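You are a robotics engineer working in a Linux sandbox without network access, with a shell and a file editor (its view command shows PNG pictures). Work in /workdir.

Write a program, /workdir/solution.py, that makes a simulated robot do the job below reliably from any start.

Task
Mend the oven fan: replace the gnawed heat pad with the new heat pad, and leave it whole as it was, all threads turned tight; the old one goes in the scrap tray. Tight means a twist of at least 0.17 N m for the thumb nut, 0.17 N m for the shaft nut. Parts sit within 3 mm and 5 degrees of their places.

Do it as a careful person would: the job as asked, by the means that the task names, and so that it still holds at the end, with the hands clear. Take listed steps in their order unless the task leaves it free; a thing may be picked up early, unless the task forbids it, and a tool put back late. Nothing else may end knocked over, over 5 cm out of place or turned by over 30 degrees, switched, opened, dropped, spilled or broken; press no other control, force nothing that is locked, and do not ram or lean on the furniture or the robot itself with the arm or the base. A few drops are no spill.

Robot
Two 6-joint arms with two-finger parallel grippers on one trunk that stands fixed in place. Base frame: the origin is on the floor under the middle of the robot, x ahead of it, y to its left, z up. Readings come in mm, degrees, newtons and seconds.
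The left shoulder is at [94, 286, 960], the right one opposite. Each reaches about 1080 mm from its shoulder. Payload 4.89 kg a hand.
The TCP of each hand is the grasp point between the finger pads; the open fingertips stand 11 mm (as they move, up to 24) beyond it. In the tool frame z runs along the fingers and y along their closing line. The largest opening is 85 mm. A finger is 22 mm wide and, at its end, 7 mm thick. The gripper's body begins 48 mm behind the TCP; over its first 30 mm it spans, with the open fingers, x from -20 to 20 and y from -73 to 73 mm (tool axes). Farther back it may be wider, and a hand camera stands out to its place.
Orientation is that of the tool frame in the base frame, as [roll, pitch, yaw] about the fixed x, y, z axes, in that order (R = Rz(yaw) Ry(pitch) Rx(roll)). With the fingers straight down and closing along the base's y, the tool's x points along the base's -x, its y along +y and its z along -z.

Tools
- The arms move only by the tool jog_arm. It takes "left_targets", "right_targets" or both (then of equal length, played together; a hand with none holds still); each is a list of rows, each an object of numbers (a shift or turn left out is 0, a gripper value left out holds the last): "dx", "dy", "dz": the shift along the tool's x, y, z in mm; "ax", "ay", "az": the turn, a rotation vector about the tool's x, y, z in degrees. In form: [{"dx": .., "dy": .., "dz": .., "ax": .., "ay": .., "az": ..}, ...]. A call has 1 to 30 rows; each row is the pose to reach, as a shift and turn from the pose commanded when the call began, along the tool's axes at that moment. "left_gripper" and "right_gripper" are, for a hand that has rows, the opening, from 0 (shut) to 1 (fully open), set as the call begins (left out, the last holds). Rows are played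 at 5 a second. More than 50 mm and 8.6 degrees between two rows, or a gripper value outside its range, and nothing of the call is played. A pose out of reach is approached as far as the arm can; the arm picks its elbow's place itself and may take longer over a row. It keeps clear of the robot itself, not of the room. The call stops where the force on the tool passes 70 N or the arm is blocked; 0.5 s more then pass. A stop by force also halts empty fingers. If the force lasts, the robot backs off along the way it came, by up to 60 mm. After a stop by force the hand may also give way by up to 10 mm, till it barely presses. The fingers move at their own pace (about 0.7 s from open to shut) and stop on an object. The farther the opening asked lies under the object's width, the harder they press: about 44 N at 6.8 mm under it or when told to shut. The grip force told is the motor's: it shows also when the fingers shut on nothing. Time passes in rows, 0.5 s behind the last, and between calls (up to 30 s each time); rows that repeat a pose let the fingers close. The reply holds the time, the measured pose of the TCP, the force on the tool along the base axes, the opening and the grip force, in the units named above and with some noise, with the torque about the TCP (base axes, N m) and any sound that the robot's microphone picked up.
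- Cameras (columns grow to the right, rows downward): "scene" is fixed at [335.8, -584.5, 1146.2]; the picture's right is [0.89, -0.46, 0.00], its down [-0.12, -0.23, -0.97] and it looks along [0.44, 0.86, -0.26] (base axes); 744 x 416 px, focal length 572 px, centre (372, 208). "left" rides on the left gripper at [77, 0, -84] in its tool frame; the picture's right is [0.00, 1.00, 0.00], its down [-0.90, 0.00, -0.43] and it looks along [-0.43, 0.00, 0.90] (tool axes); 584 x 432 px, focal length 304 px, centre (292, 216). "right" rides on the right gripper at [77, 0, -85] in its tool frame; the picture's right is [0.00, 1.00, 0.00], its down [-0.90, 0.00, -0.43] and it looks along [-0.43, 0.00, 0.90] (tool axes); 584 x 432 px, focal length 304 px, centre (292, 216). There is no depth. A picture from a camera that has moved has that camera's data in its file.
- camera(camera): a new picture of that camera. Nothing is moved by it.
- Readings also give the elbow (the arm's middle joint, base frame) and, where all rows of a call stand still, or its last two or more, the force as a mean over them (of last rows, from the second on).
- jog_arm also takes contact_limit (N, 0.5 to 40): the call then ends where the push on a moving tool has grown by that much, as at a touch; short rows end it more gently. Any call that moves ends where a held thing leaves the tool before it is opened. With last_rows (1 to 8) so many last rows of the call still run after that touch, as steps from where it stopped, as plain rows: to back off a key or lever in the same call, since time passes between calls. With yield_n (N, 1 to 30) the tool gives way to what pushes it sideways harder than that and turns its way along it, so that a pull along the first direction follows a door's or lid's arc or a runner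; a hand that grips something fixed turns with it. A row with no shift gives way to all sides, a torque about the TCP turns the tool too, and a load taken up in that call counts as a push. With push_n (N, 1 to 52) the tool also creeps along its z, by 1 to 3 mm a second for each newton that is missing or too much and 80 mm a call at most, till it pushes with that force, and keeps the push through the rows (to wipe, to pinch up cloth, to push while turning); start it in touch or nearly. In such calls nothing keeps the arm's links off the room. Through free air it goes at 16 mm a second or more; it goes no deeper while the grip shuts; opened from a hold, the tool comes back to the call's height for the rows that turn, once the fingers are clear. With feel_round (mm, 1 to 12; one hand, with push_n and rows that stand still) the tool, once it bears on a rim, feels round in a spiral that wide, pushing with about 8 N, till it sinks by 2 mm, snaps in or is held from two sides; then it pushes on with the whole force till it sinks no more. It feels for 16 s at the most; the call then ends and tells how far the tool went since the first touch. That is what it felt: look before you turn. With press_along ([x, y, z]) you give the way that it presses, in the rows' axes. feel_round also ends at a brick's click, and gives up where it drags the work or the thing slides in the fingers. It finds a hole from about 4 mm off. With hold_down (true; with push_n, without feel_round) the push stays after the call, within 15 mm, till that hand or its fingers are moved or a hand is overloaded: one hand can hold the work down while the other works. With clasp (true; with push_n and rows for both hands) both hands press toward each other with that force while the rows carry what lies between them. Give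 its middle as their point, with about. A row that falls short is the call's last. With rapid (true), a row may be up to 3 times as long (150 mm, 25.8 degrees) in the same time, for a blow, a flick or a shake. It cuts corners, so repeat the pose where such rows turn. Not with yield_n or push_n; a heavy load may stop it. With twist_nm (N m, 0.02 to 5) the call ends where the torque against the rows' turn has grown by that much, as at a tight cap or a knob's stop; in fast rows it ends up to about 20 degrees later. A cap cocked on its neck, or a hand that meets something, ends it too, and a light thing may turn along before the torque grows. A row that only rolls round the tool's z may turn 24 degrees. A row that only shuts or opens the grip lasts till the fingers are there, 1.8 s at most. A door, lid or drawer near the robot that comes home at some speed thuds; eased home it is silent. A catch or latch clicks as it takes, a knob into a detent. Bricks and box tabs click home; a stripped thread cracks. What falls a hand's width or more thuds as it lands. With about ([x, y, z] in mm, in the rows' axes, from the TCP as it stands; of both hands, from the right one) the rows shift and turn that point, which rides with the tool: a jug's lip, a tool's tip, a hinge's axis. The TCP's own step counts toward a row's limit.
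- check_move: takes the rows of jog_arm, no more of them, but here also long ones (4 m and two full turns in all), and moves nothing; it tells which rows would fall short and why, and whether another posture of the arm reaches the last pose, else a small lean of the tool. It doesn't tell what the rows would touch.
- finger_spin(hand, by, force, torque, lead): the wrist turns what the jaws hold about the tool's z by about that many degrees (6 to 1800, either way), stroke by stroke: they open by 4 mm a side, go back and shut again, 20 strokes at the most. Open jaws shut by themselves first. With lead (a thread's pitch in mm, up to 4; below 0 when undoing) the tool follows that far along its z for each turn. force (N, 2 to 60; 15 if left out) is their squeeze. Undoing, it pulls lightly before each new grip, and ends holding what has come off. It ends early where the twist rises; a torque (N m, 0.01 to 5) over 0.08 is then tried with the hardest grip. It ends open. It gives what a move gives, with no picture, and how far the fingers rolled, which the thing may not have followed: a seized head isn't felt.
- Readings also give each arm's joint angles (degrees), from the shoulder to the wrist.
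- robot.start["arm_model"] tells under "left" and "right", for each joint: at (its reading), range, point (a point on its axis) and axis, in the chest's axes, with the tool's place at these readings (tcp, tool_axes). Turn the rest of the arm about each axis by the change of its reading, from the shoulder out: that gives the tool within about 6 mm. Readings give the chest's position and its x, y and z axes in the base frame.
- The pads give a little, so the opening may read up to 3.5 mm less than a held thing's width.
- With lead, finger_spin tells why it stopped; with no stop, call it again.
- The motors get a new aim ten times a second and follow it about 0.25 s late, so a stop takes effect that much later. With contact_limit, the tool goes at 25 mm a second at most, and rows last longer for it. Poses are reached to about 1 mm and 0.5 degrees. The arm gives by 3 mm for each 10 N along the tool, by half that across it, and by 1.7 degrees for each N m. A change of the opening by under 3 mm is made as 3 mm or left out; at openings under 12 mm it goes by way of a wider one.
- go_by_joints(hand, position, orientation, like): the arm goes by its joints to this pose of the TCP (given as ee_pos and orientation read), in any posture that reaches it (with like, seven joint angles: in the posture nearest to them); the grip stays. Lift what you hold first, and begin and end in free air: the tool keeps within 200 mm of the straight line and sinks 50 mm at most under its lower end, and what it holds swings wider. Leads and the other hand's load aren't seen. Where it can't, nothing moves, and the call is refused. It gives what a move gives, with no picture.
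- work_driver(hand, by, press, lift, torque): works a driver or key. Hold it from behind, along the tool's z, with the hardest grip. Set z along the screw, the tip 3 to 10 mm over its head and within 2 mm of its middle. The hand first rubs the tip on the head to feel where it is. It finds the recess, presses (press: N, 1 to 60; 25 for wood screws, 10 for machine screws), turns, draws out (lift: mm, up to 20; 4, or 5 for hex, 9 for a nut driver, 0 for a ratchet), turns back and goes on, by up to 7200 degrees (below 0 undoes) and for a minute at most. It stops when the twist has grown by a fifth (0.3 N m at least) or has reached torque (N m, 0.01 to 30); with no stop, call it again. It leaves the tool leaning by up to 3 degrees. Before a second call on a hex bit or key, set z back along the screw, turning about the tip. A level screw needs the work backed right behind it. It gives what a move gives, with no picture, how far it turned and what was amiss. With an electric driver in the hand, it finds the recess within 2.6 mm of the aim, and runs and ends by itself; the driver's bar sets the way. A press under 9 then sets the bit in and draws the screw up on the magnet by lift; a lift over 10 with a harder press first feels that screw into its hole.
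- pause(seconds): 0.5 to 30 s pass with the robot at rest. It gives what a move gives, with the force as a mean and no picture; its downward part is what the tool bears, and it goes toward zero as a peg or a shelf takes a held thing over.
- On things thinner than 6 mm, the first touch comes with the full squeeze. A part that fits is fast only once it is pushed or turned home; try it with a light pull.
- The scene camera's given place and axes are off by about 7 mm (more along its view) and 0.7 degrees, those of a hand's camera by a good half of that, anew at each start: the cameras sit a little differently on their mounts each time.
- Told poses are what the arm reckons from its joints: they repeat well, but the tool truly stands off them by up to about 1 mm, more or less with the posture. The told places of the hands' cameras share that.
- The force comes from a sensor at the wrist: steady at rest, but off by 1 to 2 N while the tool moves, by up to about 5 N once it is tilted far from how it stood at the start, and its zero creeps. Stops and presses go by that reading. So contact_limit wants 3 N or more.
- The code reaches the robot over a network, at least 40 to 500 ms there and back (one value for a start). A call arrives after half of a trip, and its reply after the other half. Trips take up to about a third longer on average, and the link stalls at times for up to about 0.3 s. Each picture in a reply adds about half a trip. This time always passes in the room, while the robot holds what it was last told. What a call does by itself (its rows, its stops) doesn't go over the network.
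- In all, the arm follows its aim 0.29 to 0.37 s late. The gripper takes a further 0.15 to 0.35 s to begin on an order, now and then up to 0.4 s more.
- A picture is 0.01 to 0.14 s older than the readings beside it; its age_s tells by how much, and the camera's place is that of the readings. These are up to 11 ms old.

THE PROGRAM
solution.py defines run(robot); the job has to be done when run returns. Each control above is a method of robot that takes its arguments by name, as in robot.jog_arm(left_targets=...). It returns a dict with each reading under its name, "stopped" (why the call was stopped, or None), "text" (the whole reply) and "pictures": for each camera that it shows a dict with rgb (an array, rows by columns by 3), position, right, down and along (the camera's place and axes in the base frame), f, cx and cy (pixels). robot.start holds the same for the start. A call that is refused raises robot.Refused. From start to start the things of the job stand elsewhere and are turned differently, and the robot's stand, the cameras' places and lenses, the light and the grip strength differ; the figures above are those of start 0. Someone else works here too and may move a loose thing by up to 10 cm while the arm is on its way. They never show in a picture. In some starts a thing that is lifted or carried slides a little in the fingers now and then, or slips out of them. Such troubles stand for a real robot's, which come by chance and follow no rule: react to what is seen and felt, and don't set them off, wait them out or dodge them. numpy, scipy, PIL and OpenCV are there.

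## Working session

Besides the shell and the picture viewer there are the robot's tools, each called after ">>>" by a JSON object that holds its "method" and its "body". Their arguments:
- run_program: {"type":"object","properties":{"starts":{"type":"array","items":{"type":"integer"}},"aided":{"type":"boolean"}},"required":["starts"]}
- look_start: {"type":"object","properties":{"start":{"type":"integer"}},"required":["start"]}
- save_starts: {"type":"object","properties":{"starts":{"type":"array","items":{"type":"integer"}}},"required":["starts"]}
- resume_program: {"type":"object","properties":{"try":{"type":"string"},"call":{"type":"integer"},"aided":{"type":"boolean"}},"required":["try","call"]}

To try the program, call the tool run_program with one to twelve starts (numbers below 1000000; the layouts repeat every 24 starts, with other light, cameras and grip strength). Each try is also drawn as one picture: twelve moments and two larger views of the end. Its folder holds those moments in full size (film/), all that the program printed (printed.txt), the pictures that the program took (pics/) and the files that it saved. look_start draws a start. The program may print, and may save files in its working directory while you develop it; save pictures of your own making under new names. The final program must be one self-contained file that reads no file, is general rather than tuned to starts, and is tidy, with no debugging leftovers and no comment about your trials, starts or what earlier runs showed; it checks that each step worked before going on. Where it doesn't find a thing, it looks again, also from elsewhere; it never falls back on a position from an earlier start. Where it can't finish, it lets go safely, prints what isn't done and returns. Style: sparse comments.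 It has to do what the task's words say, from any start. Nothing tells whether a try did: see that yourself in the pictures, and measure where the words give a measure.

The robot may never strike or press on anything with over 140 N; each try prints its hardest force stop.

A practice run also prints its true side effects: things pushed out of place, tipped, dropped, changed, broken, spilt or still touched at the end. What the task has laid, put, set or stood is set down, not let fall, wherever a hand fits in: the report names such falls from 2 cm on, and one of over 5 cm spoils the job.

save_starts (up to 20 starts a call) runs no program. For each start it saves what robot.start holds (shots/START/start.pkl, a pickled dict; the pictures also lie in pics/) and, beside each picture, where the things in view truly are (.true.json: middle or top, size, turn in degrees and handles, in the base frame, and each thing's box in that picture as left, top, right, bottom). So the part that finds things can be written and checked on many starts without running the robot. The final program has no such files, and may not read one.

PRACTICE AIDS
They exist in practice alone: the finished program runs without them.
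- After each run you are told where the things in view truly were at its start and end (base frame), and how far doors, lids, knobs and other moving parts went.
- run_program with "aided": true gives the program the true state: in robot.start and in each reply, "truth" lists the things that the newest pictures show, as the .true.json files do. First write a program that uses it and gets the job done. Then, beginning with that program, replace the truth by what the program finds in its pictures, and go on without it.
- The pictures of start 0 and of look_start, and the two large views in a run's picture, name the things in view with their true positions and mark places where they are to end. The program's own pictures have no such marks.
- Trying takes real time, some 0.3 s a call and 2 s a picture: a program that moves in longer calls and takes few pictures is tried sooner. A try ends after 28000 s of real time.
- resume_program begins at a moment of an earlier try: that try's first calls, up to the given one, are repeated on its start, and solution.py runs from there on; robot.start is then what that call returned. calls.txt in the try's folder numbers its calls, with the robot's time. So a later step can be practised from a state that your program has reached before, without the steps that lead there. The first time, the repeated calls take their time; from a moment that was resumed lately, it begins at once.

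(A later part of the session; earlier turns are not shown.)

```bash
cd /workdir && grep -v locate runs/065_start4/log.txt | cut -c1-220 | sed -n 1,40p; echo; grep -n "INJECT\|RAISED\|refit\|remove\|scrap" runs/065_start10/log.txt | cut -c1-200 | tail -60
```

```text
    0.0 #0    survey
   31.0 #21     calibrate (view1 view2 view3 view4 view5 view6 view7 view8) <819.5 345.6 849.3 y-0.2 t0.0> -> None fan <818.0 346.1 740.5 y89.9 t0.0> blades -89.91 mount [-1.73  0.76 -2.11  0.25  0.4  -0.12]
   42.6 #27     identify (view10 view11 view12) scrap tray <818.0 346.1 740.5 y89.9 t0.0> -> True <853.1 85.0 740.5 y62.7 t0.0> 0.91 T[855.0, 86.0, 752.0] y-117.0 t0 z[740.0, 765.0]
   42.6 #27     identify (view10 view11 view12) new pad <818.0 346.1 740.5 y89.9 t0.0> -> True <681.5 174.6 740.5 y84.2 t0.0> 1.14 alt 0.76/t53 T[682.0, 175.0, 746.0] y84.0 t0 z[740.0, 753.0]
   42.6 #27   remove shaft nut
   42.6 #27     unscrew shaft nut
  122.3 #53       lifts_freely -> False 
  135.2 #59       lifts_freely -> False 
  148.8 #65       lifts_freely -> True 
  148.8 #66       take shaft nut <817.9 346.7 882.4 y154.7 t0.0> 24 -> None [ -0.01   0.66 -29.73  -0.1    0.    -0.  ] w24.9 T[819.0, 347.0, 892.0] y149.0 t0 z[883.0, 902.0]
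  148.8 #66     park shaft nut
  148.8 #66       choose_spot shaft nut () -> <863.0 511.1 740.0 y124.7 t0.0> 
  148.8 #66       set_down <863.0 511.1 740.0 y124.7 t0.0>
  148.8 #66         carry 161 high 20 rows, swing 150 109
  152.3 #67         INJECT shaft nut <834.8 406.8 887.2 y159.0 t0.1>
  154.2 #68            >> heard: thud [847.7, 455.5, 882.2] [-0.5, 0.3, -0.2] [-0.06, -0.09, 0.01] 36.0
  155.7 #69            >> heard: thud, thud, thud, thud [847.7, 455.5, 881.4] [-0.8, 1.0, -0.2] [-0.17, -0.11, 0.01] 11.9
  155.7 #69         release
  157.0 #70       set_down RAISED Slipped('the shaft nut slipped out of the fingers')
  157.0 #70     park RAISED Slipped('the shaft nut slipped out of the fingers')
  157.0 #70   remove RAISED Slipped('the shaft nut slipped out of the fingers')
  157.0 #70   search shaft nut
  175.2 #77     identify (view14 view15 view16) shaft nut <847.5 455.0 851.7 y162.5 t0.0> -> False <847.5 455.0 851.7 y162.5 t0.0> 0.61 alt 0.61/t0 T[212.0, 71.0, 58.0] y-61.0 t90 z[44.0, 73.0]
  199.5 #84     identify (view17 view18 view19) shaft nut <818.0 346.1 740.5 y4.6 t180.0> -> False <847.5 455.0 851.7 y162.5 t0.0> 0.05 T[212.0, 71.0, 58.0] y-61.0 t90 z[44.0, 73.0]
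  224.7 #91     identify (view20 view21 view22) shaft nut <783.3 152.7 740.5 y4.6 t180.0> -> False <847.5 455.0 851.7 y162.5 t0.0> 0.05 T[212.0, 71.0, 58.0] y-61.0 t90 z[44.0, 73.0]
  245.3 #98     identify (view23 view24 view25) shaft nut <752.9 531.5 740.5 y4.6 t180.0> -> False <847.5 455.0 851.7 y162.5 t0.0> 0.05 T[212.0, 71.0, 58.0] y-61.0 t90 z[44.0, 73.0]
  271.7 #105    identify (view26 view27 view28) shaft nut <794.5 13.2 740.5 y4.6 t180.0> -> False <847.5 455.0 851.7 y162.5 t0.0> 0.05 T[212.0, 71.0, 58.0] y-61.0 t90 z[44.0, 73.0]
  271.7 #105  search RAISED Unfinished('the shaft nut is not to be seen')
  271.7 #105  withdraw
  280.6 #108  cpu 56

3:   50.1 #27     identify (view10 view11 view12) scrap tray <868.6 298.0 740.8 y90.0 t0.0> -> True <812.9 86.4 740.8 y27.9 t0.0> 0.93 T[814.0, 84.0, 752.0] y-152.0 t0 z[740.0, 765.0]
5:   50.1 #27   remove shaft nut
19:  175.5 #73   remove impeller
36:  219.5 #95   remove thumb nut+52
46:  329.1 #136        INJECT thumb nut <872.7 345.9 860.1 y154.4 t0.0>
48:  334.1 #139      set_down RAISED Slipped('the thumb nut slipped out of the fingers')
49:  334.1 #139    park RAISED Slipped('the thumb nut slipped out of the fingers')
50:  334.1 #139  remove RAISED Slipped('the thumb nut slipped out of the fingers')
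54:  376.5 #154  remove thumb nut+52
69:  420.4 #170  remove thumb nut-52
83:  533.2 #216  remove clamp plate
94:  555.4 #226        INJECT clamp plate <826.2 278.7 895.2 y90.1 t0.0>
96:  560.2 #229      set_down RAISED Slipped('the clamp plate slipped out of the fingers')
97:  560.2 #229    park RAISED Slipped('the clamp plate slipped out of the fingers')
98:  560.2 #229  remove RAISED Slipped('the clamp plate slipped out of the fingers')
102:  600.8 #244  remove clamp plate
119:  689.3 #275  scrap gnawed pad
128:  724.3 #286      INJECT gnawed pad <810.5 218.0 884.1 y84.8 t0.3>
130:  728.9 #289    lay_in_tray RAISED Slipped('the gnawed pad slipped out of the fingers')
131:  728.9 #289  scrap RAISED Slipped('the gnawed pad slipped out of the fingers')
135:  767.0 #304  scrap gnawed pad
145:  795.1 #315      locate view80 scrap tray -> True <812.1 86.8 740.8 y27.7 t0.0> 1.01 alt 0.75/t0 T[814.0, 84.0, 752.0] y-152.0 t0 z[740.0, 765.0]
152:  806.3 #323    locate view83 scrap tray -> True <813.1 84.7 740.8 y27.9 t0.0> 0.79 T[814.0, 84.0, 752.0] y-152.0 t0 z[740.0, 765.0]
153:  806.3 #323  refit new pad
166:  840.5 #338  refit clamp plate
181:  877.5 #354  refit clamp plate
194:  913.0 #370  refit thumb nut-52
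211: 1067.1 #433  refit thumb nut+52
225: 1110.4 #451    screw_down RAISED Slipped('the thumb nut is not between the fingers')
226: 1110.4 #451  refit RAISED Slipped('the thumb nut is not between the fingers')
230: 1156.1 #466  refit thumb nut+52
232: 1235.6 #490    unscrew RAISED Slipped('the thumb nut is not between the fingers')
233: 1235.6 #490  refit RAISED Slipped('the thumb nut is not between the fingers')
237: 1278.3 #504  refit thumb nut+52
243: 1367.6 #532      INJECT thumb nut <868.8 349.6 855.7 y125.8 t0.0>
245: 1372.6 #535    slip_over RAISED Slipped('the thumb nut slipped out of the fingers')
246: 1372.6 #535  refit RAISED Slipped('the thumb nut slipped out of the fingers')
250: 1423.3 #550  refit thumb nut+52
252: 1506.8 #574    unscrew RAISED Slipped('the thumb nut is not between the fingers')
253: 1506.8 #574  refit RAISED Slipped('the thumb nut is not between the fingers')
257: 1550.6 #588  refit thumb nut+52
267: 1655.0 #624    screw_down RAISED Slipped('the thumb nut is not between the fingers')
268: 1655.0 #624  refit RAISED Slipped('the thumb nut is not between the fingers')
272: 1702.9 #639  refit thumb nut+52
282: 1804.2 #675    screw_down RAISED Slipped('the thumb nut is not between the fingers')
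283: 1804.2 #675  refit RAISED Slipped('the thumb nut is not between the fingers')
287: 1850.5 #690  refit thumb nut+52
297: 1954.1 #726    screw_down RAISED Slipped('the thumb nut is not between the fingers')
298: 1954.1 #726  refit RAISED Slipped('the thumb nut is not between the fingers')
302: 2005.5 #741  refit thumb nut+52
310: 2101.3 #770    slip_over RAISED Slipped('the thumb nut slipped out of the fingers')
311: 2101.3 #770  refit RAISED Slipped('the thumb nut slipped out of the fingers')
315: 2152.0 #785  refit thumb nut+52
324: 2241.9 #814    slip_over RAISED Slipped('the thumb nut slipped out of the fingers')
325: 2241.9 #814  refit RAISED Slipped('the thumb nut slipped out of the fingers')
329: 2284.2 #829  refit thumb nut+52
```

```bash
cd /workdir && sed -n 166,345p runs/065_start10/log.txt | cut -c1-250
```

```text
  840.5 #338  refit clamp plate
  840.5 #338    pick clamp plate <868.5 297.9 823.8 y90.0 t0.0>
  840.5 #338      choose_grasp clamp plate <868.5 297.9 823.8 y90.0 t0.0> () -> <-10.5 0.0 24.0 y0.0 t135.0> w56/76 
  847.9 #340      locate view90 clamp plate -> True <776.3 620.6 740.8 y46.2 t0.0> 1.00 T[776.0, 620.0, 748.0] y46.0 t0 z[740.0, 756.0]
  852.6 #342      locate view91 clamp plate -> True <775.9 620.3 740.8 y46.4 t0.0> 0.93 T[776.0, 620.0, 748.0] y46.0 t0 z[740.0, 756.0]
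  856.7 #344      locate view92 clamp plate -> True <776.3 620.4 740.8 y46.2 t0.0> 0.95 T[776.0, 620.0, 748.0] y46.0 t0 z[740.0, 756.0]
  859.8 #346      take clamp plate <776.2 620.9 740.8 y46.2 t0.0> 56 -> None [ -9.3   -0.05 -24.6   -0.1   44.9   -0.05] w55.9 T[776.0, 620.0, 748.0] y46.0 t0 z[740.0, 756.0]
  861.8 #347  park clamp plate
  861.8 #347    choose_spot clamp plate () -> <748.5 237.9 740.8 y-43.8 t0.0> 
  861.8 #347    set_down <748.5 237.9 740.8 y-43.8 t0.0>
  861.8 #347      carry 99 high 28 rows, swing 20 -42
  861.8 #347      carry 99 high 28 rows, swing 20 -42
  869.5 #349      check_hold -> True [ -9.77   1.24 -24.23   0.    44.81   0.1 ] <748.6 239.0 779.0 y-43.6 t0.2> T[748.0, 238.0, 787.0] y-44.0 t0 z[779.0, 795.0]
  874.4 #351      release
  877.5 #354      locate view95 clamp plate -> True <748.0 238.1 740.8 y-43.6 t0.0> 0.92 T[748.0, 237.0, 748.0] y-44.0 t0 z[740.0, 756.0]
  877.5 #354  refit clamp plate
  877.5 #354    pick clamp plate <868.5 297.9 823.8 y90.0 t0.0>
  877.5 #354      choose_grasp clamp plate <868.5 297.9 823.8 y90.0 t0.0> () -> <-20.0 0.0 24.3 y0.0 t180.0> w56/76 
  881.8 #356      locate view96 clamp plate -> True <748.9 237.6 740.8 y-43.6 t0.0> 0.90 T[748.0, 237.0, 748.0] y-44.0 t0 z[740.0, 756.0]
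  886.4 #358      locate view97 clamp plate -> True <748.5 237.9 740.8 y-43.6 t0.0> 0.98 T[748.0, 237.0, 748.0] y-44.0 t0 z[740.0, 756.0]
  890.6 #360      locate view98 clamp plate -> True <748.6 237.6 740.8 y-43.6 t0.0> 0.95 T[748.0, 237.0, 748.0] y-44.0 t0 z[740.0, 756.0]
  893.4 #362      take clamp plate <749.3 238.3 740.8 y-43.9 t0.0> 56 -> None [ 20.52   0.74 -24.55   0.    -0.1   -0.11] w55.9 T[749.0, 237.0, 748.0] y-44.0 t0 z[740.0, 756.0]
  895.6 #363    slip_over clamp plate
  895.6 #363      carry 155 high 29 rows, swing -41 91
  895.6 #363      carry 155 high 29 rows, swing -41 91
  903.0 #365      check_hold -> True [ 21.91  -0.75 -25.52   0.01   0.04  -0.23] <870.1 299.9 891.1 y89.9 t0.3> T[870.0, 299.0, 899.0] y90.0 t0 z[890.0, 907.0]
  909.8 #367      release
  913.0 #370    seat_error clamp plate -> (0.16 0.20 0.20) T[868.0, 297.0, 831.0] y90.0 t0 z[823.0, 839.0]
  913.0 #370  refit thumb nut-52
  913.0 #370    pick thumb nut-52 <868.5 245.9 826.8 y90.0 t0.0>
  913.0 #370      choose_grasp thumb nut-52 <868.5 245.9 826.8 y90.0 t0.0> () -> <0.0 0.0 27.2 y60.0 t180.0> w24/39 
  923.9 #373      locate view102 thumb nut-52 -> True <960.1 275.8 740.8 y146.8 t0.0> 1.10 T[959.0, 274.0, 747.0] y141.0 t0 z[740.0, 754.0]
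  927.7 #375      locate view103 thumb nut-52 -> True <960.2 275.6 740.8 y146.8 t0.0> 1.13 T[959.0, 274.0, 747.0] y141.0 t0 z[740.0, 754.0]
  931.1 #377      locate view104 thumb nut-52 -> True <959.8 275.4 740.8 y146.8 t0.0> 1.09 T[959.0, 274.0, 747.0] y141.0 t0 z[740.0, 754.0]
  933.1 #379      take thumb nut-52 <959.6 276.2 740.8 y146.8 t0.0> 24 -> None [  0.9   -0.26 -27.39   0.38  -0.02 -59.9 ] w23.2 T[959.0, 275.0, 747.0] y139.0 t0 z[740.0, 754.0]
  935.3 #380    slip_over thumb nut-52
  935.3 #380      carry 113 high 15 rows, swing -153 -132
  935.3 #380      carry 113 high 15 rows, swing -153 -132
  939.5 #382      check_hold -> False [  0.9   -0.26 -27.39   0.38  -0.02 -59.9 ] <868.4 246.0 850.6 y164.9 t0.2> T[868.0, 245.0, 857.0] y157.0 t0 z[850.0, 864.0]
  943.3 #383      release
  944.8 #384    screw_down thumb nut-52
 1053.1 #424         >> stopped in row 6 (left hand): the torque grew by the amount asked; the commanded pose is now the measured one [868.1, 245.3, 854.6] [0.9, 0.2, 0.0] [-0.03, 0.11, -0.1] 23.2
 1058.2 #426        tighten thumb nut-52
 1065.6 #431      tighten thumb nut-52 -> 0.32 felt [-0.53 -0.79]
 1067.1 #433    seat_error thumb nut-52 -> (0.06 0.23 0.00) T[868.0, 245.0, 833.0] y164.0 t0 z[826.0, 840.0]
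 1067.1 #433  refit thumb nut+52
 1067.1 #433    pick thumb nut+52 <868.5 349.9 826.8 y90.0 t0.0>
 1067.1 #433      choose_grasp thumb nut+52 <868.5 349.9 826.8 y90.0 t0.0> () -> <0.0 0.0 27.2 y-45.0 t180.0> w24/39 
 1074.5 #435      locate view108 thumb nut+52 -> True <897.1 575.8 740.8 y58.3 t0.0> 1.04 T[898.0, 575.0, 747.0] y-95.0 t180 z[740.0, 754.0] T[868.0, 245.0, 833.0] y164.0 t0 z[826.0, 840.0]
 1078.3 #437      locate view109 thumb nut+52 -> True <896.5 575.5 740.8 y58.3 t0.0> 1.01 T[898.0, 575.0, 747.0] y-95.0 t180 z[740.0, 754.0] T[868.0, 245.0, 833.0] y164.0 t0 z[826.0, 840.0]
 1081.7 #439      locate view110 thumb nut+52 -> True <895.8 575.2 740.8 y58.3 t0.0> 0.84 T[898.0, 575.0, 747.0] y-95.0 t180 z[740.0, 754.0] T[868.0, 245.0, 833.0] y164.0 t0 z[826.0, 840.0]
 1083.7 #441      take thumb nut+52 <895.6 576.1 740.8 y58.3 t0.0> 24 -> None [ -0.68   1.34 -27.19  -0.11   0.27  45.19] w23.2 T[898.0, 575.0, 747.0] y-100.0 t180 z[740.0, 754.0] T[868.0, 245.0, 833.0] y164.0 t0 z[826.0, 840.0]
 1085.8 #442    slip_over thumb nut+52
 1085.8 #442      carry 113 high 23 rows, swing -6 -5
 1085.8 #442      carry 113 high 23 rows, swing -6 -5
 1092.0 #444      check_hold -> False [ -0.68   1.34 -27.19  -0.11   0.27  45.19] <869.3 349.6 850.6 y45.2 t0.1> T[872.0, 348.0, 857.0] y-114.0 t180 z[850.0, 864.0] T[868.0, 245.0, 833.0] y164.0 t0 z[826.0, 840.0]
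 1101.3 #446         >> the left tool went since the first touch: [-3.1, 1.3, -13.1] | stopped in row 2 (left hand): it sank and bears again, or is held from two sides; the c [866.6, 349.6, 853.9] [0.3, -0.1, 1.0] [0.04, 0.02, 0.04] 23.2
 1101.3 #446      release
 1102.5 #447    screw_down thumb nut+52
 1110.4 #451    screw_down RAISED Slipped('the thumb nut is not between the fingers')
 1110.4 #451  refit RAISED Slipped('the thumb nut is not between the fingers')
 1110.4 #451  search thumb nut+52
 1130.2 #458    identify (view113 view114 view115) thumb nut+52 <866.0 351.0 826.7 y45.2 t0.0> -> True <869.1 350.7 821.8 y45.2 t0.0> 1.13 alt 0.96/t180 T[868.0, 350.0, 833.0] y-113.0 t180 z[826.0, 840.0] T[868.0, 245.0, 833.0] y164.0 t0 z[826.0, 840
 1156.1 #466    identify (view116 view117 view118 view119) thumb nut+52 <869.1 350.7 821.8 y45.2 t0.0> -> True <869.2 350.6 822.0 y45.2 t0.0> 1.05 alt 0.92/t180 T[868.0, 350.0, 833.0] y-113.0 t180 z[826.0, 840.0] T[868.0, 245.0, 833.0] y164.0 t0 z[82
 1156.1 #466  refit thumb nut+52
 1156.1 #466    unscrew thumb nut+52
 1235.6 #490    unscrew RAISED Slipped('the thumb nut is not between the fingers')
 1235.6 #490  refit RAISED Slipped('the thumb nut is not between the fingers')
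 1235.6 #490  search thumb nut+52
 1247.9 #496    identify (view120 view121 view122) thumb nut+52 <869.2 350.6 822.0 y45.2 t0.0> -> True <869.1 349.7 821.9 y45.2 t0.0> 1.12 alt 0.96/t179 T[868.0, 349.0, 833.0] y-47.0 t180 z[826.0, 840.0] T[868.0, 245.0, 833.0] y164.0 t0 z[826.0, 840.
 1278.3 #504    identify (view123 view124 view125 view126) thumb nut+52 <869.1 349.7 821.9 y45.2 t0.0> -> True <868.9 349.8 821.9 y45.2 t0.0> 1.05 alt 0.91/t180 T[868.0, 349.0, 833.0] y-47.0 t180 z[826.0, 840.0] T[868.0, 245.0, 833.0] y164.0 t0 z[826
 1278.3 #504  refit thumb nut+52
 1278.3 #504    unscrew thumb nut+52
 1364.6 #530      lifts_freely -> True 
 1364.6 #531      take thumb nut+52 <868.1 348.9 842.8 y154.6 t0.0> 24 -> None [ -0.     0.16 -24.77   0.     0.    -0.  ] w23.2 T[868.0, 349.0, 843.0] y-48.0 t180 z[836.0, 850.0] T[868.0, 245.0, 833.0] y164.0 t0 z[826.0, 840.0]
 1364.6 #531    slip_over thumb nut+52
 1364.6 #531      carry 115 high 14 rows, swing 150 85
 1367.6 #532      INJECT thumb nut <868.8 349.6 855.7 y125.8 t0.0>
 1371.1 #534      release
 1372.6 #535    slip_over RAISED Slipped('the thumb nut slipped out of the fingers')
 1372.6 #535  refit RAISED Slipped('the thumb nut slipped out of the fingers')
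 1372.6 #535  search thumb nut+52
 1391.8 #542    identify (view128 view129 view130) thumb nut+52 <868.7 349.6 855.8 y104.4 t0.0> -> True <868.4 350.0 821.8 y104.4 t0.0> 1.12 alt 0.97/t179 T[868.0, 349.0, 833.0] y-73.0 t180 z[826.0, 840.0] T[868.0, 245.0, 833.0] y164.0 t0 z[826.0, 84
 1423.3 #550    identify (view131 view132 view133 view134) thumb nut+52 <868.4 350.0 821.8 y104.4 t0.0> -> True <868.6 350.2 822.1 y104.4 t0.0> 1.04 alt 0.92/t179 T[868.0, 349.0, 833.0] y-73.0 t180 z[826.0, 840.0] T[868.0, 245.0, 833.0] y164.0 t0 z[8
 1423.3 #550  refit thumb nut+52
 1423.3 #550    unscrew thumb nut+52
 1506.8 #574    unscrew RAISED Slipped('the thumb nut is not between the fingers')
 1506.8 #574  refit RAISED Slipped('the thumb nut is not between the fingers')
 1506.8 #574  search thumb nut+52
 1519.1 #580    identify (view135 view136 view137) thumb nut+52 <868.6 350.2 822.1 y104.4 t0.0> -> True <869.0 349.6 821.8 y104.4 t0.0> 1.12 alt 0.96/t179 T[868.0, 349.0, 833.0] y-21.0 t180 z[826.0, 840.0] T[868.0, 245.0, 833.0] y164.0 t0 z[826.0, 84
 1550.6 #588    identify (view138 view139 view140 view141) thumb nut+52 <869.0 349.6 821.8 y104.4 t0.0> -> True <868.9 349.5 821.9 y104.4 t0.0> 1.05 alt 0.91/t180 T[868.0, 349.0, 833.0] y-21.0 t180 z[826.0, 840.0] T[868.0, 245.0, 833.0] y164.0 t0 z[8
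 1550.6 #588  refit thumb nut+52
 1550.6 #588    unscrew thumb nut+52
 1637.4 #614      lifts_freely -> True 
 1637.4 #615      take thumb nut+52 <868.1 348.8 843.1 y154.4 t0.0> 24 -> None [  0.01   0.3  -24.65  -0.1    0.2    0.  ] w24.7 T[869.0, 349.0, 843.0] y-18.0 t180 z[836.0, 850.0] T[868.0, 245.0, 833.0] y165.0 t0 z[826.0, 840.0]
 1637.4 #615    slip_over thumb nut+52
 1637.4 #615      carry 115 high 14 rows, swing 150 86
 1637.4 #615      carry 115 high 14 rows, swing 150 86
 1641.7 #617      check_hold -> True [ -0.03   0.28 -35.85  -0.1    0.2    0.  ] <868.4 349.8 839.1 y90.0 t0.0> T[869.0, 349.0, 850.0] y-82.0 t180 z[843.0, 857.0] T[868.0, 245.0, 833.0] y165.0 t0 z[826.0, 840.0]
 1646.4 #619      release
 1647.9 #620    screw_down thumb nut+52
 1655.0 #624    screw_down RAISED Slipped('the thumb nut is not between the fingers')
 1655.0 #624  refit RAISED Slipped('the thumb nut is not between the fingers')
 1655.0 #624  search thumb nut+52
 1674.8 #631    identify (view144 view145 view146) thumb nut+52 <868.4 349.8 828.5 y90.0 t0.0> -> True <868.9 350.2 821.6 y90.0 t0.0> 1.11 alt 0.97/t179 T[868.0, 349.0, 833.0] y-79.0 t180 z[826.0, 840.0] T[868.0, 245.0, 833.0] y165.0 t0 z[826.0, 840.
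 1702.9 #639    identify (view147 view148 view149 view150) thumb nut+52 <868.9 350.2 821.6 y90.0 t0.0> -> True <869.0 350.1 821.9 y90.0 t0.0> 1.03 alt 0.91/t179 T[868.0, 349.0, 833.0] y-79.0 t180 z[826.0, 840.0] T[868.0, 245.0, 833.0] y165.0 t0 z[826
 1702.9 #639  refit thumb nut+52
 1702.9 #639    unscrew thumb nut+52
 1787.0 #665      lifts_freely -> True 
 1787.0 #666      take thumb nut+52 <868.2 349.8 843.5 y154.7 t0.0> 24 -> None [ -0.02   0.12 -24.    -0.    -0.2   -0.  ] w24.7 T[868.0, 349.0, 843.0] y-75.0 t180 z[836.0, 850.0] T[868.0, 245.0, 833.0] y165.0 t0 z[826.0, 840.0]
 1787.0 #666    slip_over thumb nut+52
 1787.0 #666      carry 116 high 14 rows, swing 150 85
 1787.0 #666      carry 116 high 14 rows, swing 150 85
 1791.3 #668      check_hold -> True [  0.     0.14 -35.18  -0.    -0.2   -0.  ] <868.5 350.0 839.4 y90.1 t0.1> T[869.0, 349.0, 850.0] y-140.0 t180 z[843.0, 857.0] T[868.0, 245.0, 833.0] y165.0 t0 z[826.0, 840.0]
 1796.0 #670      release
 1797.5 #671    screw_down thumb nut+52
 1804.2 #675    screw_down RAISED Slipped('the thumb nut is not between the fingers')
 1804.2 #675  refit RAISED Slipped('the thumb nut is not between the fingers')
 1804.2 #675  search thumb nut+52
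 1824.0 #682    identify (view153 view154 view155) thumb nut+52 <868.8 349.8 828.7 y90.2 t0.0> -> True <868.9 350.6 821.8 y90.2 t0.0> 1.11 alt 0.96/t180 T[868.0, 350.0, 833.0] y-138.0 t180 z[826.0, 840.0] T[868.0, 245.0, 833.0] y165.0 t0 z[826.0, 840
 1850.5 #690    identify (view156 view157 view158 view159) thumb nut+52 <868.9 350.6 821.8 y90.2 t0.0> -> True <868.8 350.6 821.8 y90.2 t0.0> 1.03 alt 0.91/t179 T[868.0, 350.0, 833.0] y-138.0 t180 z[826.0, 840.0] T[868.0, 245.0, 833.0] y165.0 t0 z[82
 1850.5 #690  refit thumb nut+52
 1850.5 #690    unscrew thumb nut+52
 1936.5 #716      lifts_freely -> True 
 1936.5 #717      take thumb nut+52 <868.6 349.8 842.4 y154.3 t0.0> 24 -> None [  0.    -0.32 -24.96   0.1    0.1   -0.  ] w23.2 T[868.0, 349.0, 842.0] y-138.0 t180 z[835.0, 849.0] T[868.0, 245.0, 833.0] y165.0 t0 z[826.0, 840.0]
 1936.5 #717    slip_over thumb nut+52
 1936.5 #717      carry 115 high 14 rows, swing 150 86
 1936.5 #717      carry 115 high 14 rows, swing 150 86
 1940.8 #719      check_hold -> True [ -0.02  -0.3  -35.42   0.1    0.1   -0.  ] <868.7 349.4 840.0 y90.0 t0.0> T[868.0, 349.0, 850.0] y157.0 t180 z[843.0, 857.0] T[868.0, 245.0, 833.0] y165.0 t0 z[826.0, 840.0]
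 1945.5 #721      release
 1947.2 #722    screw_down thumb nut+52
 1954.1 #726    screw_down RAISED Slipped('the thumb nut is not between the fingers')
 1954.1 #726  refit RAISED Slipped('the thumb nut is not between the fingers')
 1954.1 #726  search thumb nut+52
 1973.9 #733    identify (view162 view163 view164) thumb nut+52 <868.9 349.6 828.4 y90.0 t0.0> -> True <869.2 350.4 822.0 y90.0 t0.0> 1.11 alt 0.96/t179 T[868.0, 349.0, 833.0] y159.0 t180 z[826.0, 840.0] T[868.0, 245.0, 833.0] y165.0 t0 z[826.0, 840.
 2005.5 #741    identify (view165 view166 view167 view168) thumb nut+52 <869.2 350.4 822.0 y90.0 t0.0> -> True <869.2 350.4 821.9 y90.0 t0.0> 1.04 alt 0.90/t179 T[868.0, 349.0, 833.0] y159.0 t180 z[826.0, 840.0] T[868.0, 245.0, 833.0] y165.0 t0 z[826
 2005.5 #741  refit thumb nut+52
 2005.5 #741    unscrew thumb nut+52
 2097.3 #767      lifts_freely -> True 
 2097.3 #768      take thumb nut+52 <868.1 349.1 841.3 y154.5 t0.0> 24 -> None [ -0.    -0.09 -26.33   0.     0.     0.  ] w13.7 T[868.0, 349.0, 839.0] y165.0 t179 z[832.0, 847.0] T[868.0, 245.0, 833.0] y165.0 t0 z[826.0, 840.0]
 2097.3 #768    slip_over thumb nut+52
 2097.3 #768      carry 114 high 6 rows, swing 150 130
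 2097.3 #768      carry 114 high 6 rows, swing 150 130
 2099.8 #769      release
 2101.3 #770    slip_over RAISED Slipped('the thumb nut slipped out of the fingers')
 2101.3 #770  refit RAISED Slipped('the thumb nut slipped out of the fingers')
 2101.3 #770  search thumb nut+52
 2121.3 #777    identify (view170 view171 view172) thumb nut+52 <869.0 349.6 850.6 y135.0 t0.0> -> True <868.4 349.9 822.2 y135.0 t0.0> 1.08 alt 0.94/t179 T[868.0, 349.0, 833.0] y158.0 t180 z[826.0, 840.0] T[868.0, 245.0, 833.0] y165.0 t0 z[826.0, 84
 2152.0 #785    identify (view173 view174 view175 view176) thumb nut+52 <868.4 349.9 822.2 y135.0 t0.0> -> True <868.4 349.8 822.0 y135.0 t0.0> 1.05 alt 0.92/t179 T[868.0, 349.0, 833.0] y158.0 t180 z[826.0, 840.0] T[868.0, 245.0, 833.0] y165.0 t0 z[8
 2152.0 #785  refit thumb nut+52
 2152.0 #785    unscrew thumb nut+52
 2236.1 #811      lifts_freely -> True 
 2236.1 #812      take thumb nut+52 <867.8 348.8 841.9 y154.2 t0.0> 24 -> None [ -0.     0.17 -25.71  -0.1    0.    -0.  ] w24.7 T[868.0, 349.0, 843.0] y162.0 t180 z[836.0, 850.0] T[868.0, 245.0, 833.0] y165.0 t0 z[826.0, 840.0]
 2236.1 #812    slip_over thumb nut+52
 2236.1 #812      carry 114 high 14 rows, swing 150 85
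 2236.1 #812      carry 114 high 14 rows, swing 150 85
 2240.4 #813         >> stopped in row 14 (left hand): the held thing left the tool; the commanded pose is now the measured one [868.8, 349.5, 876.1] [0.5, -0.5, -0.2] [0.08, 0.06, 0.04] 12.5
 2240.4 #813      release
 2241.9 #814    slip_over RAISED Slipped('the thumb nut slipped out of the fingers')
 2241.9 #814  refit RAISED Slipped('the thumb nut slipped out of the fingers')
 2241.9 #814  search thumb nut+52
 2260.6 #821    identify (view178 view179 view180) thumb nut+52 <868.6 349.5 850.4 y90.1 t0.0> -> True <833.4 345.4 741.2 y90.4 t17.4> 1.14 alt 0.89/t37 T[868.0, 245.0, 833.0] y165.0 t0 z[826.0, 840.0]
 2284.2 #829    identify (view181 view182 view183 view184) thumb nut+52 <833.4 345.4 741.2 y90.4 t17.4> -> True <829.5 345.9 740.8 y90.4 t0.0> 1.04 alt 0.66/t96 T[829.0, 345.0, 747.0] y-157.0 t0 z[740.0, 754.0] T[868.0, 245.0, 833.0] y165.0 t0 z[826.
 2284.2 #829  refit thumb nut+52
 2284.2 #829    pick thumb nut+52 <868.5 349.9 826.8 y90.0 t0.0>
 2284.2 #829      choose_grasp thumb nut+52 <868.5 349.9 826.8 y90.0 t0.0> () -> <5.7 9.8 27.6 y-120.0 t150.0> w24/33 
 2319.2 #831      locate view185 thumb nut+52 -> True <828.2 346.4 740.8 y90.4 t0.0> 1.04 T[829.0, 345.0, 747.0] y-157.0 t0 z[740.0, 754.0] T[868.0, 245.0, 833.0] y165.0 t0 z[826.0, 840.0]
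 2323.0 #833      locate view186 thumb nut+52 -> True <828.1 346.6 740.8 y90.4 t0.0> 1.00 T[829.0, 345.0, 747.0] y-157.0 t0 z[740.0, 754.0] T[868.0, 245.0, 833.0] y165.0 t0 z[826.0, 840.0]
 2326.6 #835      locate view187 thumb nut+52 -> True <828.1 346.5 740.8 y90.4 t0.0> 0.99 T[829.0, 345.0, 747.0] y-157.0 t0 z[740.0, 754.0] T[868.0, 245.0, 833.0] y165.0 t0 z[826.0, 840.0]
 2328.9 #837      take thumb nut+52 <829.0 347.8 740.8 y90.4 t0.0> 24 -> None [ -4.16   1.11 -30.93  31.21  17.98 116.9 ] w24.3 T[829.0, 346.0, 747.0] y-155.0 t1 z[740.0, 754.0] T[868.0, 245.0, 833.0] y165.0 t0 z[826.0, 840.0]
 2333.1 #838  park thumb nut+52
 2333.1 #838    choose_spot thumb nut+52 () -> <928.5 469.9 740.8 y120.4 t0.0> 
 2333.1 #838    set_down <928.5 469.9 740.8 y120.4 t0.0>
 2333.1 #838      carry 101 high 11 rows, swing -39 -12
 2333.1 #838      carry 101 high 11 rows, swing -39 -12
 2337.7 #840      check_hold -> False [ -4.16   1.11 -30.93  31.21  17.98 116.9 ] <927.6 470.3 779.4 y120.8 t0.3> T[929.0, 469.0, 785.0] y-125.0 t1 z[778.0, 793.0] T[868.0, 245.0, 833.0] y165.0 t0 z[826.0, 840.0]
 2342.3 #842      release
 2345.2 #845      locate view190 thumb nut+52 -> True <928.8 468.5 740.8 y120.3 t0.0> 1.12 T[929.0, 468.0, 747.0] y-125.0 t0 z[740.0, 754.0] T[868.0, 245.0, 833.0] y165.0 t0 z[826.0, 840.0]
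 2345.2 #845  withdraw
 2352.8 #848  cpu 451
```

```bash
cd /workdir && awk -F'[# ]+' '$3>=441 && $3<=452' runs/065_start10/moves.txt | cut -c1-300;  grep -n " #44[3-9] \| #45[0-2] " runs/065_start10/moves.txt | cut -c1-300
```

```text
 1085.8 #442 jog_arm n=4 [  0.   0. -20.  -0.   0.   0.] {'contact_limit': 15} [896.7, 574.7, 787.8] [179.8, 0.2, -166.9] [-0.5, -0.4, -1.3] [0.05, -0.08, 0.02] 23.2 
 1092.0 #443 jog_arm n=23 [  78.35 -214.27  -90.62   -0.06   -0.13   13.35] {} [869.9, 348.2, 877.8] [179.8, 0.1, -180.0] [0.3, 0.2, -0.1] [0.0, 0.03, 0.06] 23.2 
 1094.9 #445 jog_arm n=12 [ 0.32 -0.   21.94  0.   -0.03  0.05] {'contact_limit': 5} [869.6, 348.3, 867.0] [179.8, 0.1, -180.0] [-0.6, -0.4, 0.1] [0.05, -0.11, 0.05] 23.2 stopped in row 9 (left hand): the force on the tool changed by as much as was asked; the commanded pose now lies on the row's lin
 1101.3 #446 jog_arm n=2 [0. 0. 0. 0. 0. 0.] {'push_n': 8, 'feel_round': 4, 'press_along': [0.0017453283658983088, -0.0034906460986588498, 0.9999923845803573]} [866.6, 349.6, 853.9] [179.9, 0.1, -180.0] [0.3, -0.1, 1.0] [0.04, 0.02, 0.04] 23.2 the left tool went since the first touch: [-3.1, 1.3, -1
 1102.5 #447 jog_arm n=1 [0. 0. 0. 0. 0. 0.] {'left_gripper': 0.3764705882352941} [866.6, 349.6, 853.8] [179.9, 0.1, -180.0] [0.0, -0.1, 0.1] [0.02, 0.01, 0.04] 32.3 
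 1103.8 #448 jog_arm n=2 [-1.89  0.29 -6.06  0.1   0.1  -0.04] {} [868.5, 349.8, 859.9] [179.9, 0.1, -180.0] [-0.8, 0.0, -1.1] [-0.01, -0.1, 0.03] 32.3 
 1107.1 #449 jog_arm n=12 [  -0.     -0.      0.      0.      0.   -154.52] {} [868.5, 349.9, 859.4] [179.8, 0.1, -25.5] [0.2, 0.2, 0.0] [-0.01, 0.03, 0.06] 32.3 
 1109.0 #450 jog_arm n=1 [0. 0. 0. 0. 0. 0.] {'left_gripper': 0.1411764705882353} [868.3, 349.7, 861.0] [179.8, 0.1, -25.6] [-0.3, 0.0, 2.1] [-0.02, -0.05, 0.06] 14.1 
 1110.4 #451 jog_arm n=1 [0. 0. 0. 0. 0. 0.] {'left_gripper': 0.4588235294117647} [868.3, 349.7, 859.7] [179.8, 0.0, -25.6] [-0.5, -0.6, -0.2] [0.08, -0.07, 0.03] 38.8 
 1116.2 #452 jog_arm n=23 [ -1.7  -35.95 -86.84  -0.     0.   161.92] {'left_gripper': 1.0} [882.1, 382.9, 946.9] [-179.8, 0.0, 172.6] [-0.2, 0.1, -0.3] [-0.02, -0.03, 0.05] 84.7 
331: 1092.0 #443 jog_arm n=23 [  78.35 -214.27  -90.62   -0.06   -0.13   13.35] {} [869.9, 348.2, 877.8] [179.8, 0.1, -180.0] [0.3, 0.2, -0.1] [0.0, 0.03, 0.06] 23.2 
332: 1094.9 #445 jog_arm n=12 [ 0.32 -0.   21.94  0.   -0.03  0.05] {'contact_limit': 5} [869.6, 348.3, 867.0] [179.8, 0.1, -180.0] [-0.6, -0.4, 0.1] [0.05, -0.11, 0.05] 23.2 stopped in row 9 (left hand): the force on the tool changed by as much as was asked; the commanded pose now lies on the row's
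333: 1101.3 #446 jog_arm n=2 [0. 0. 0. 0. 0. 0.] {'push_n': 8, 'feel_round': 4, 'press_along': [0.0017453283658983088, -0.0034906460986588498, 0.9999923845803573]} [866.6, 349.6, 853.9] [179.9, 0.1, -180.0] [0.3, -0.1, 1.0] [0.04, 0.02, 0.04] 23.2 the left tool went since the first touch: [-3.1, 1.3
334: 1102.5 #447 jog_arm n=1 [0. 0. 0. 0. 0. 0.] {'left_gripper': 0.3764705882352941} [866.6, 349.6, 853.8] [179.9, 0.1, -180.0] [0.0, -0.1, 0.1] [0.02, 0.01, 0.04] 32.3 
335: 1103.8 #448 jog_arm n=2 [-1.89  0.29 -6.06  0.1   0.1  -0.04] {} [868.5, 349.8, 859.9] [179.9, 0.1, -180.0] [-0.8, 0.0, -1.1] [-0.01, -0.1, 0.03] 32.3 
336: 1107.1 #449 jog_arm n=12 [  -0.     -0.      0.      0.      0.   -154.52] {} [868.5, 349.9, 859.4] [179.8, 0.1, -25.5] [0.2, 0.2, 0.0] [-0.01, 0.03, 0.06] 32.3 
337: 1109.0 #450 jog_arm n=1 [0. 0. 0. 0. 0. 0.] {'left_gripper': 0.1411764705882353} [868.3, 349.7, 861.0] [179.8, 0.1, -25.6] [-0.3, 0.0, 2.1] [-0.02, -0.05, 0.06] 14.1 
338: 1110.4 #451 jog_arm n=1 [0. 0. 0. 0. 0. 0.] {'left_gripper': 0.4588235294117647} [868.3, 349.7, 859.7] [179.8, 0.0, -25.6] [-0.5, -0.6, -0.2] [0.08, -0.07, 0.03] 38.8 
339: 1116.2 #452 jog_arm n=23 [ -1.7  -35.95 -86.84  -0.     0.   161.92] {'left_gripper': 1.0} [882.1, 382.9, 946.9] [-179.8, 0.0, 172.6] [-0.2, 0.1, -0.3] [-0.02, -0.03, 0.05] 84.7 
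```

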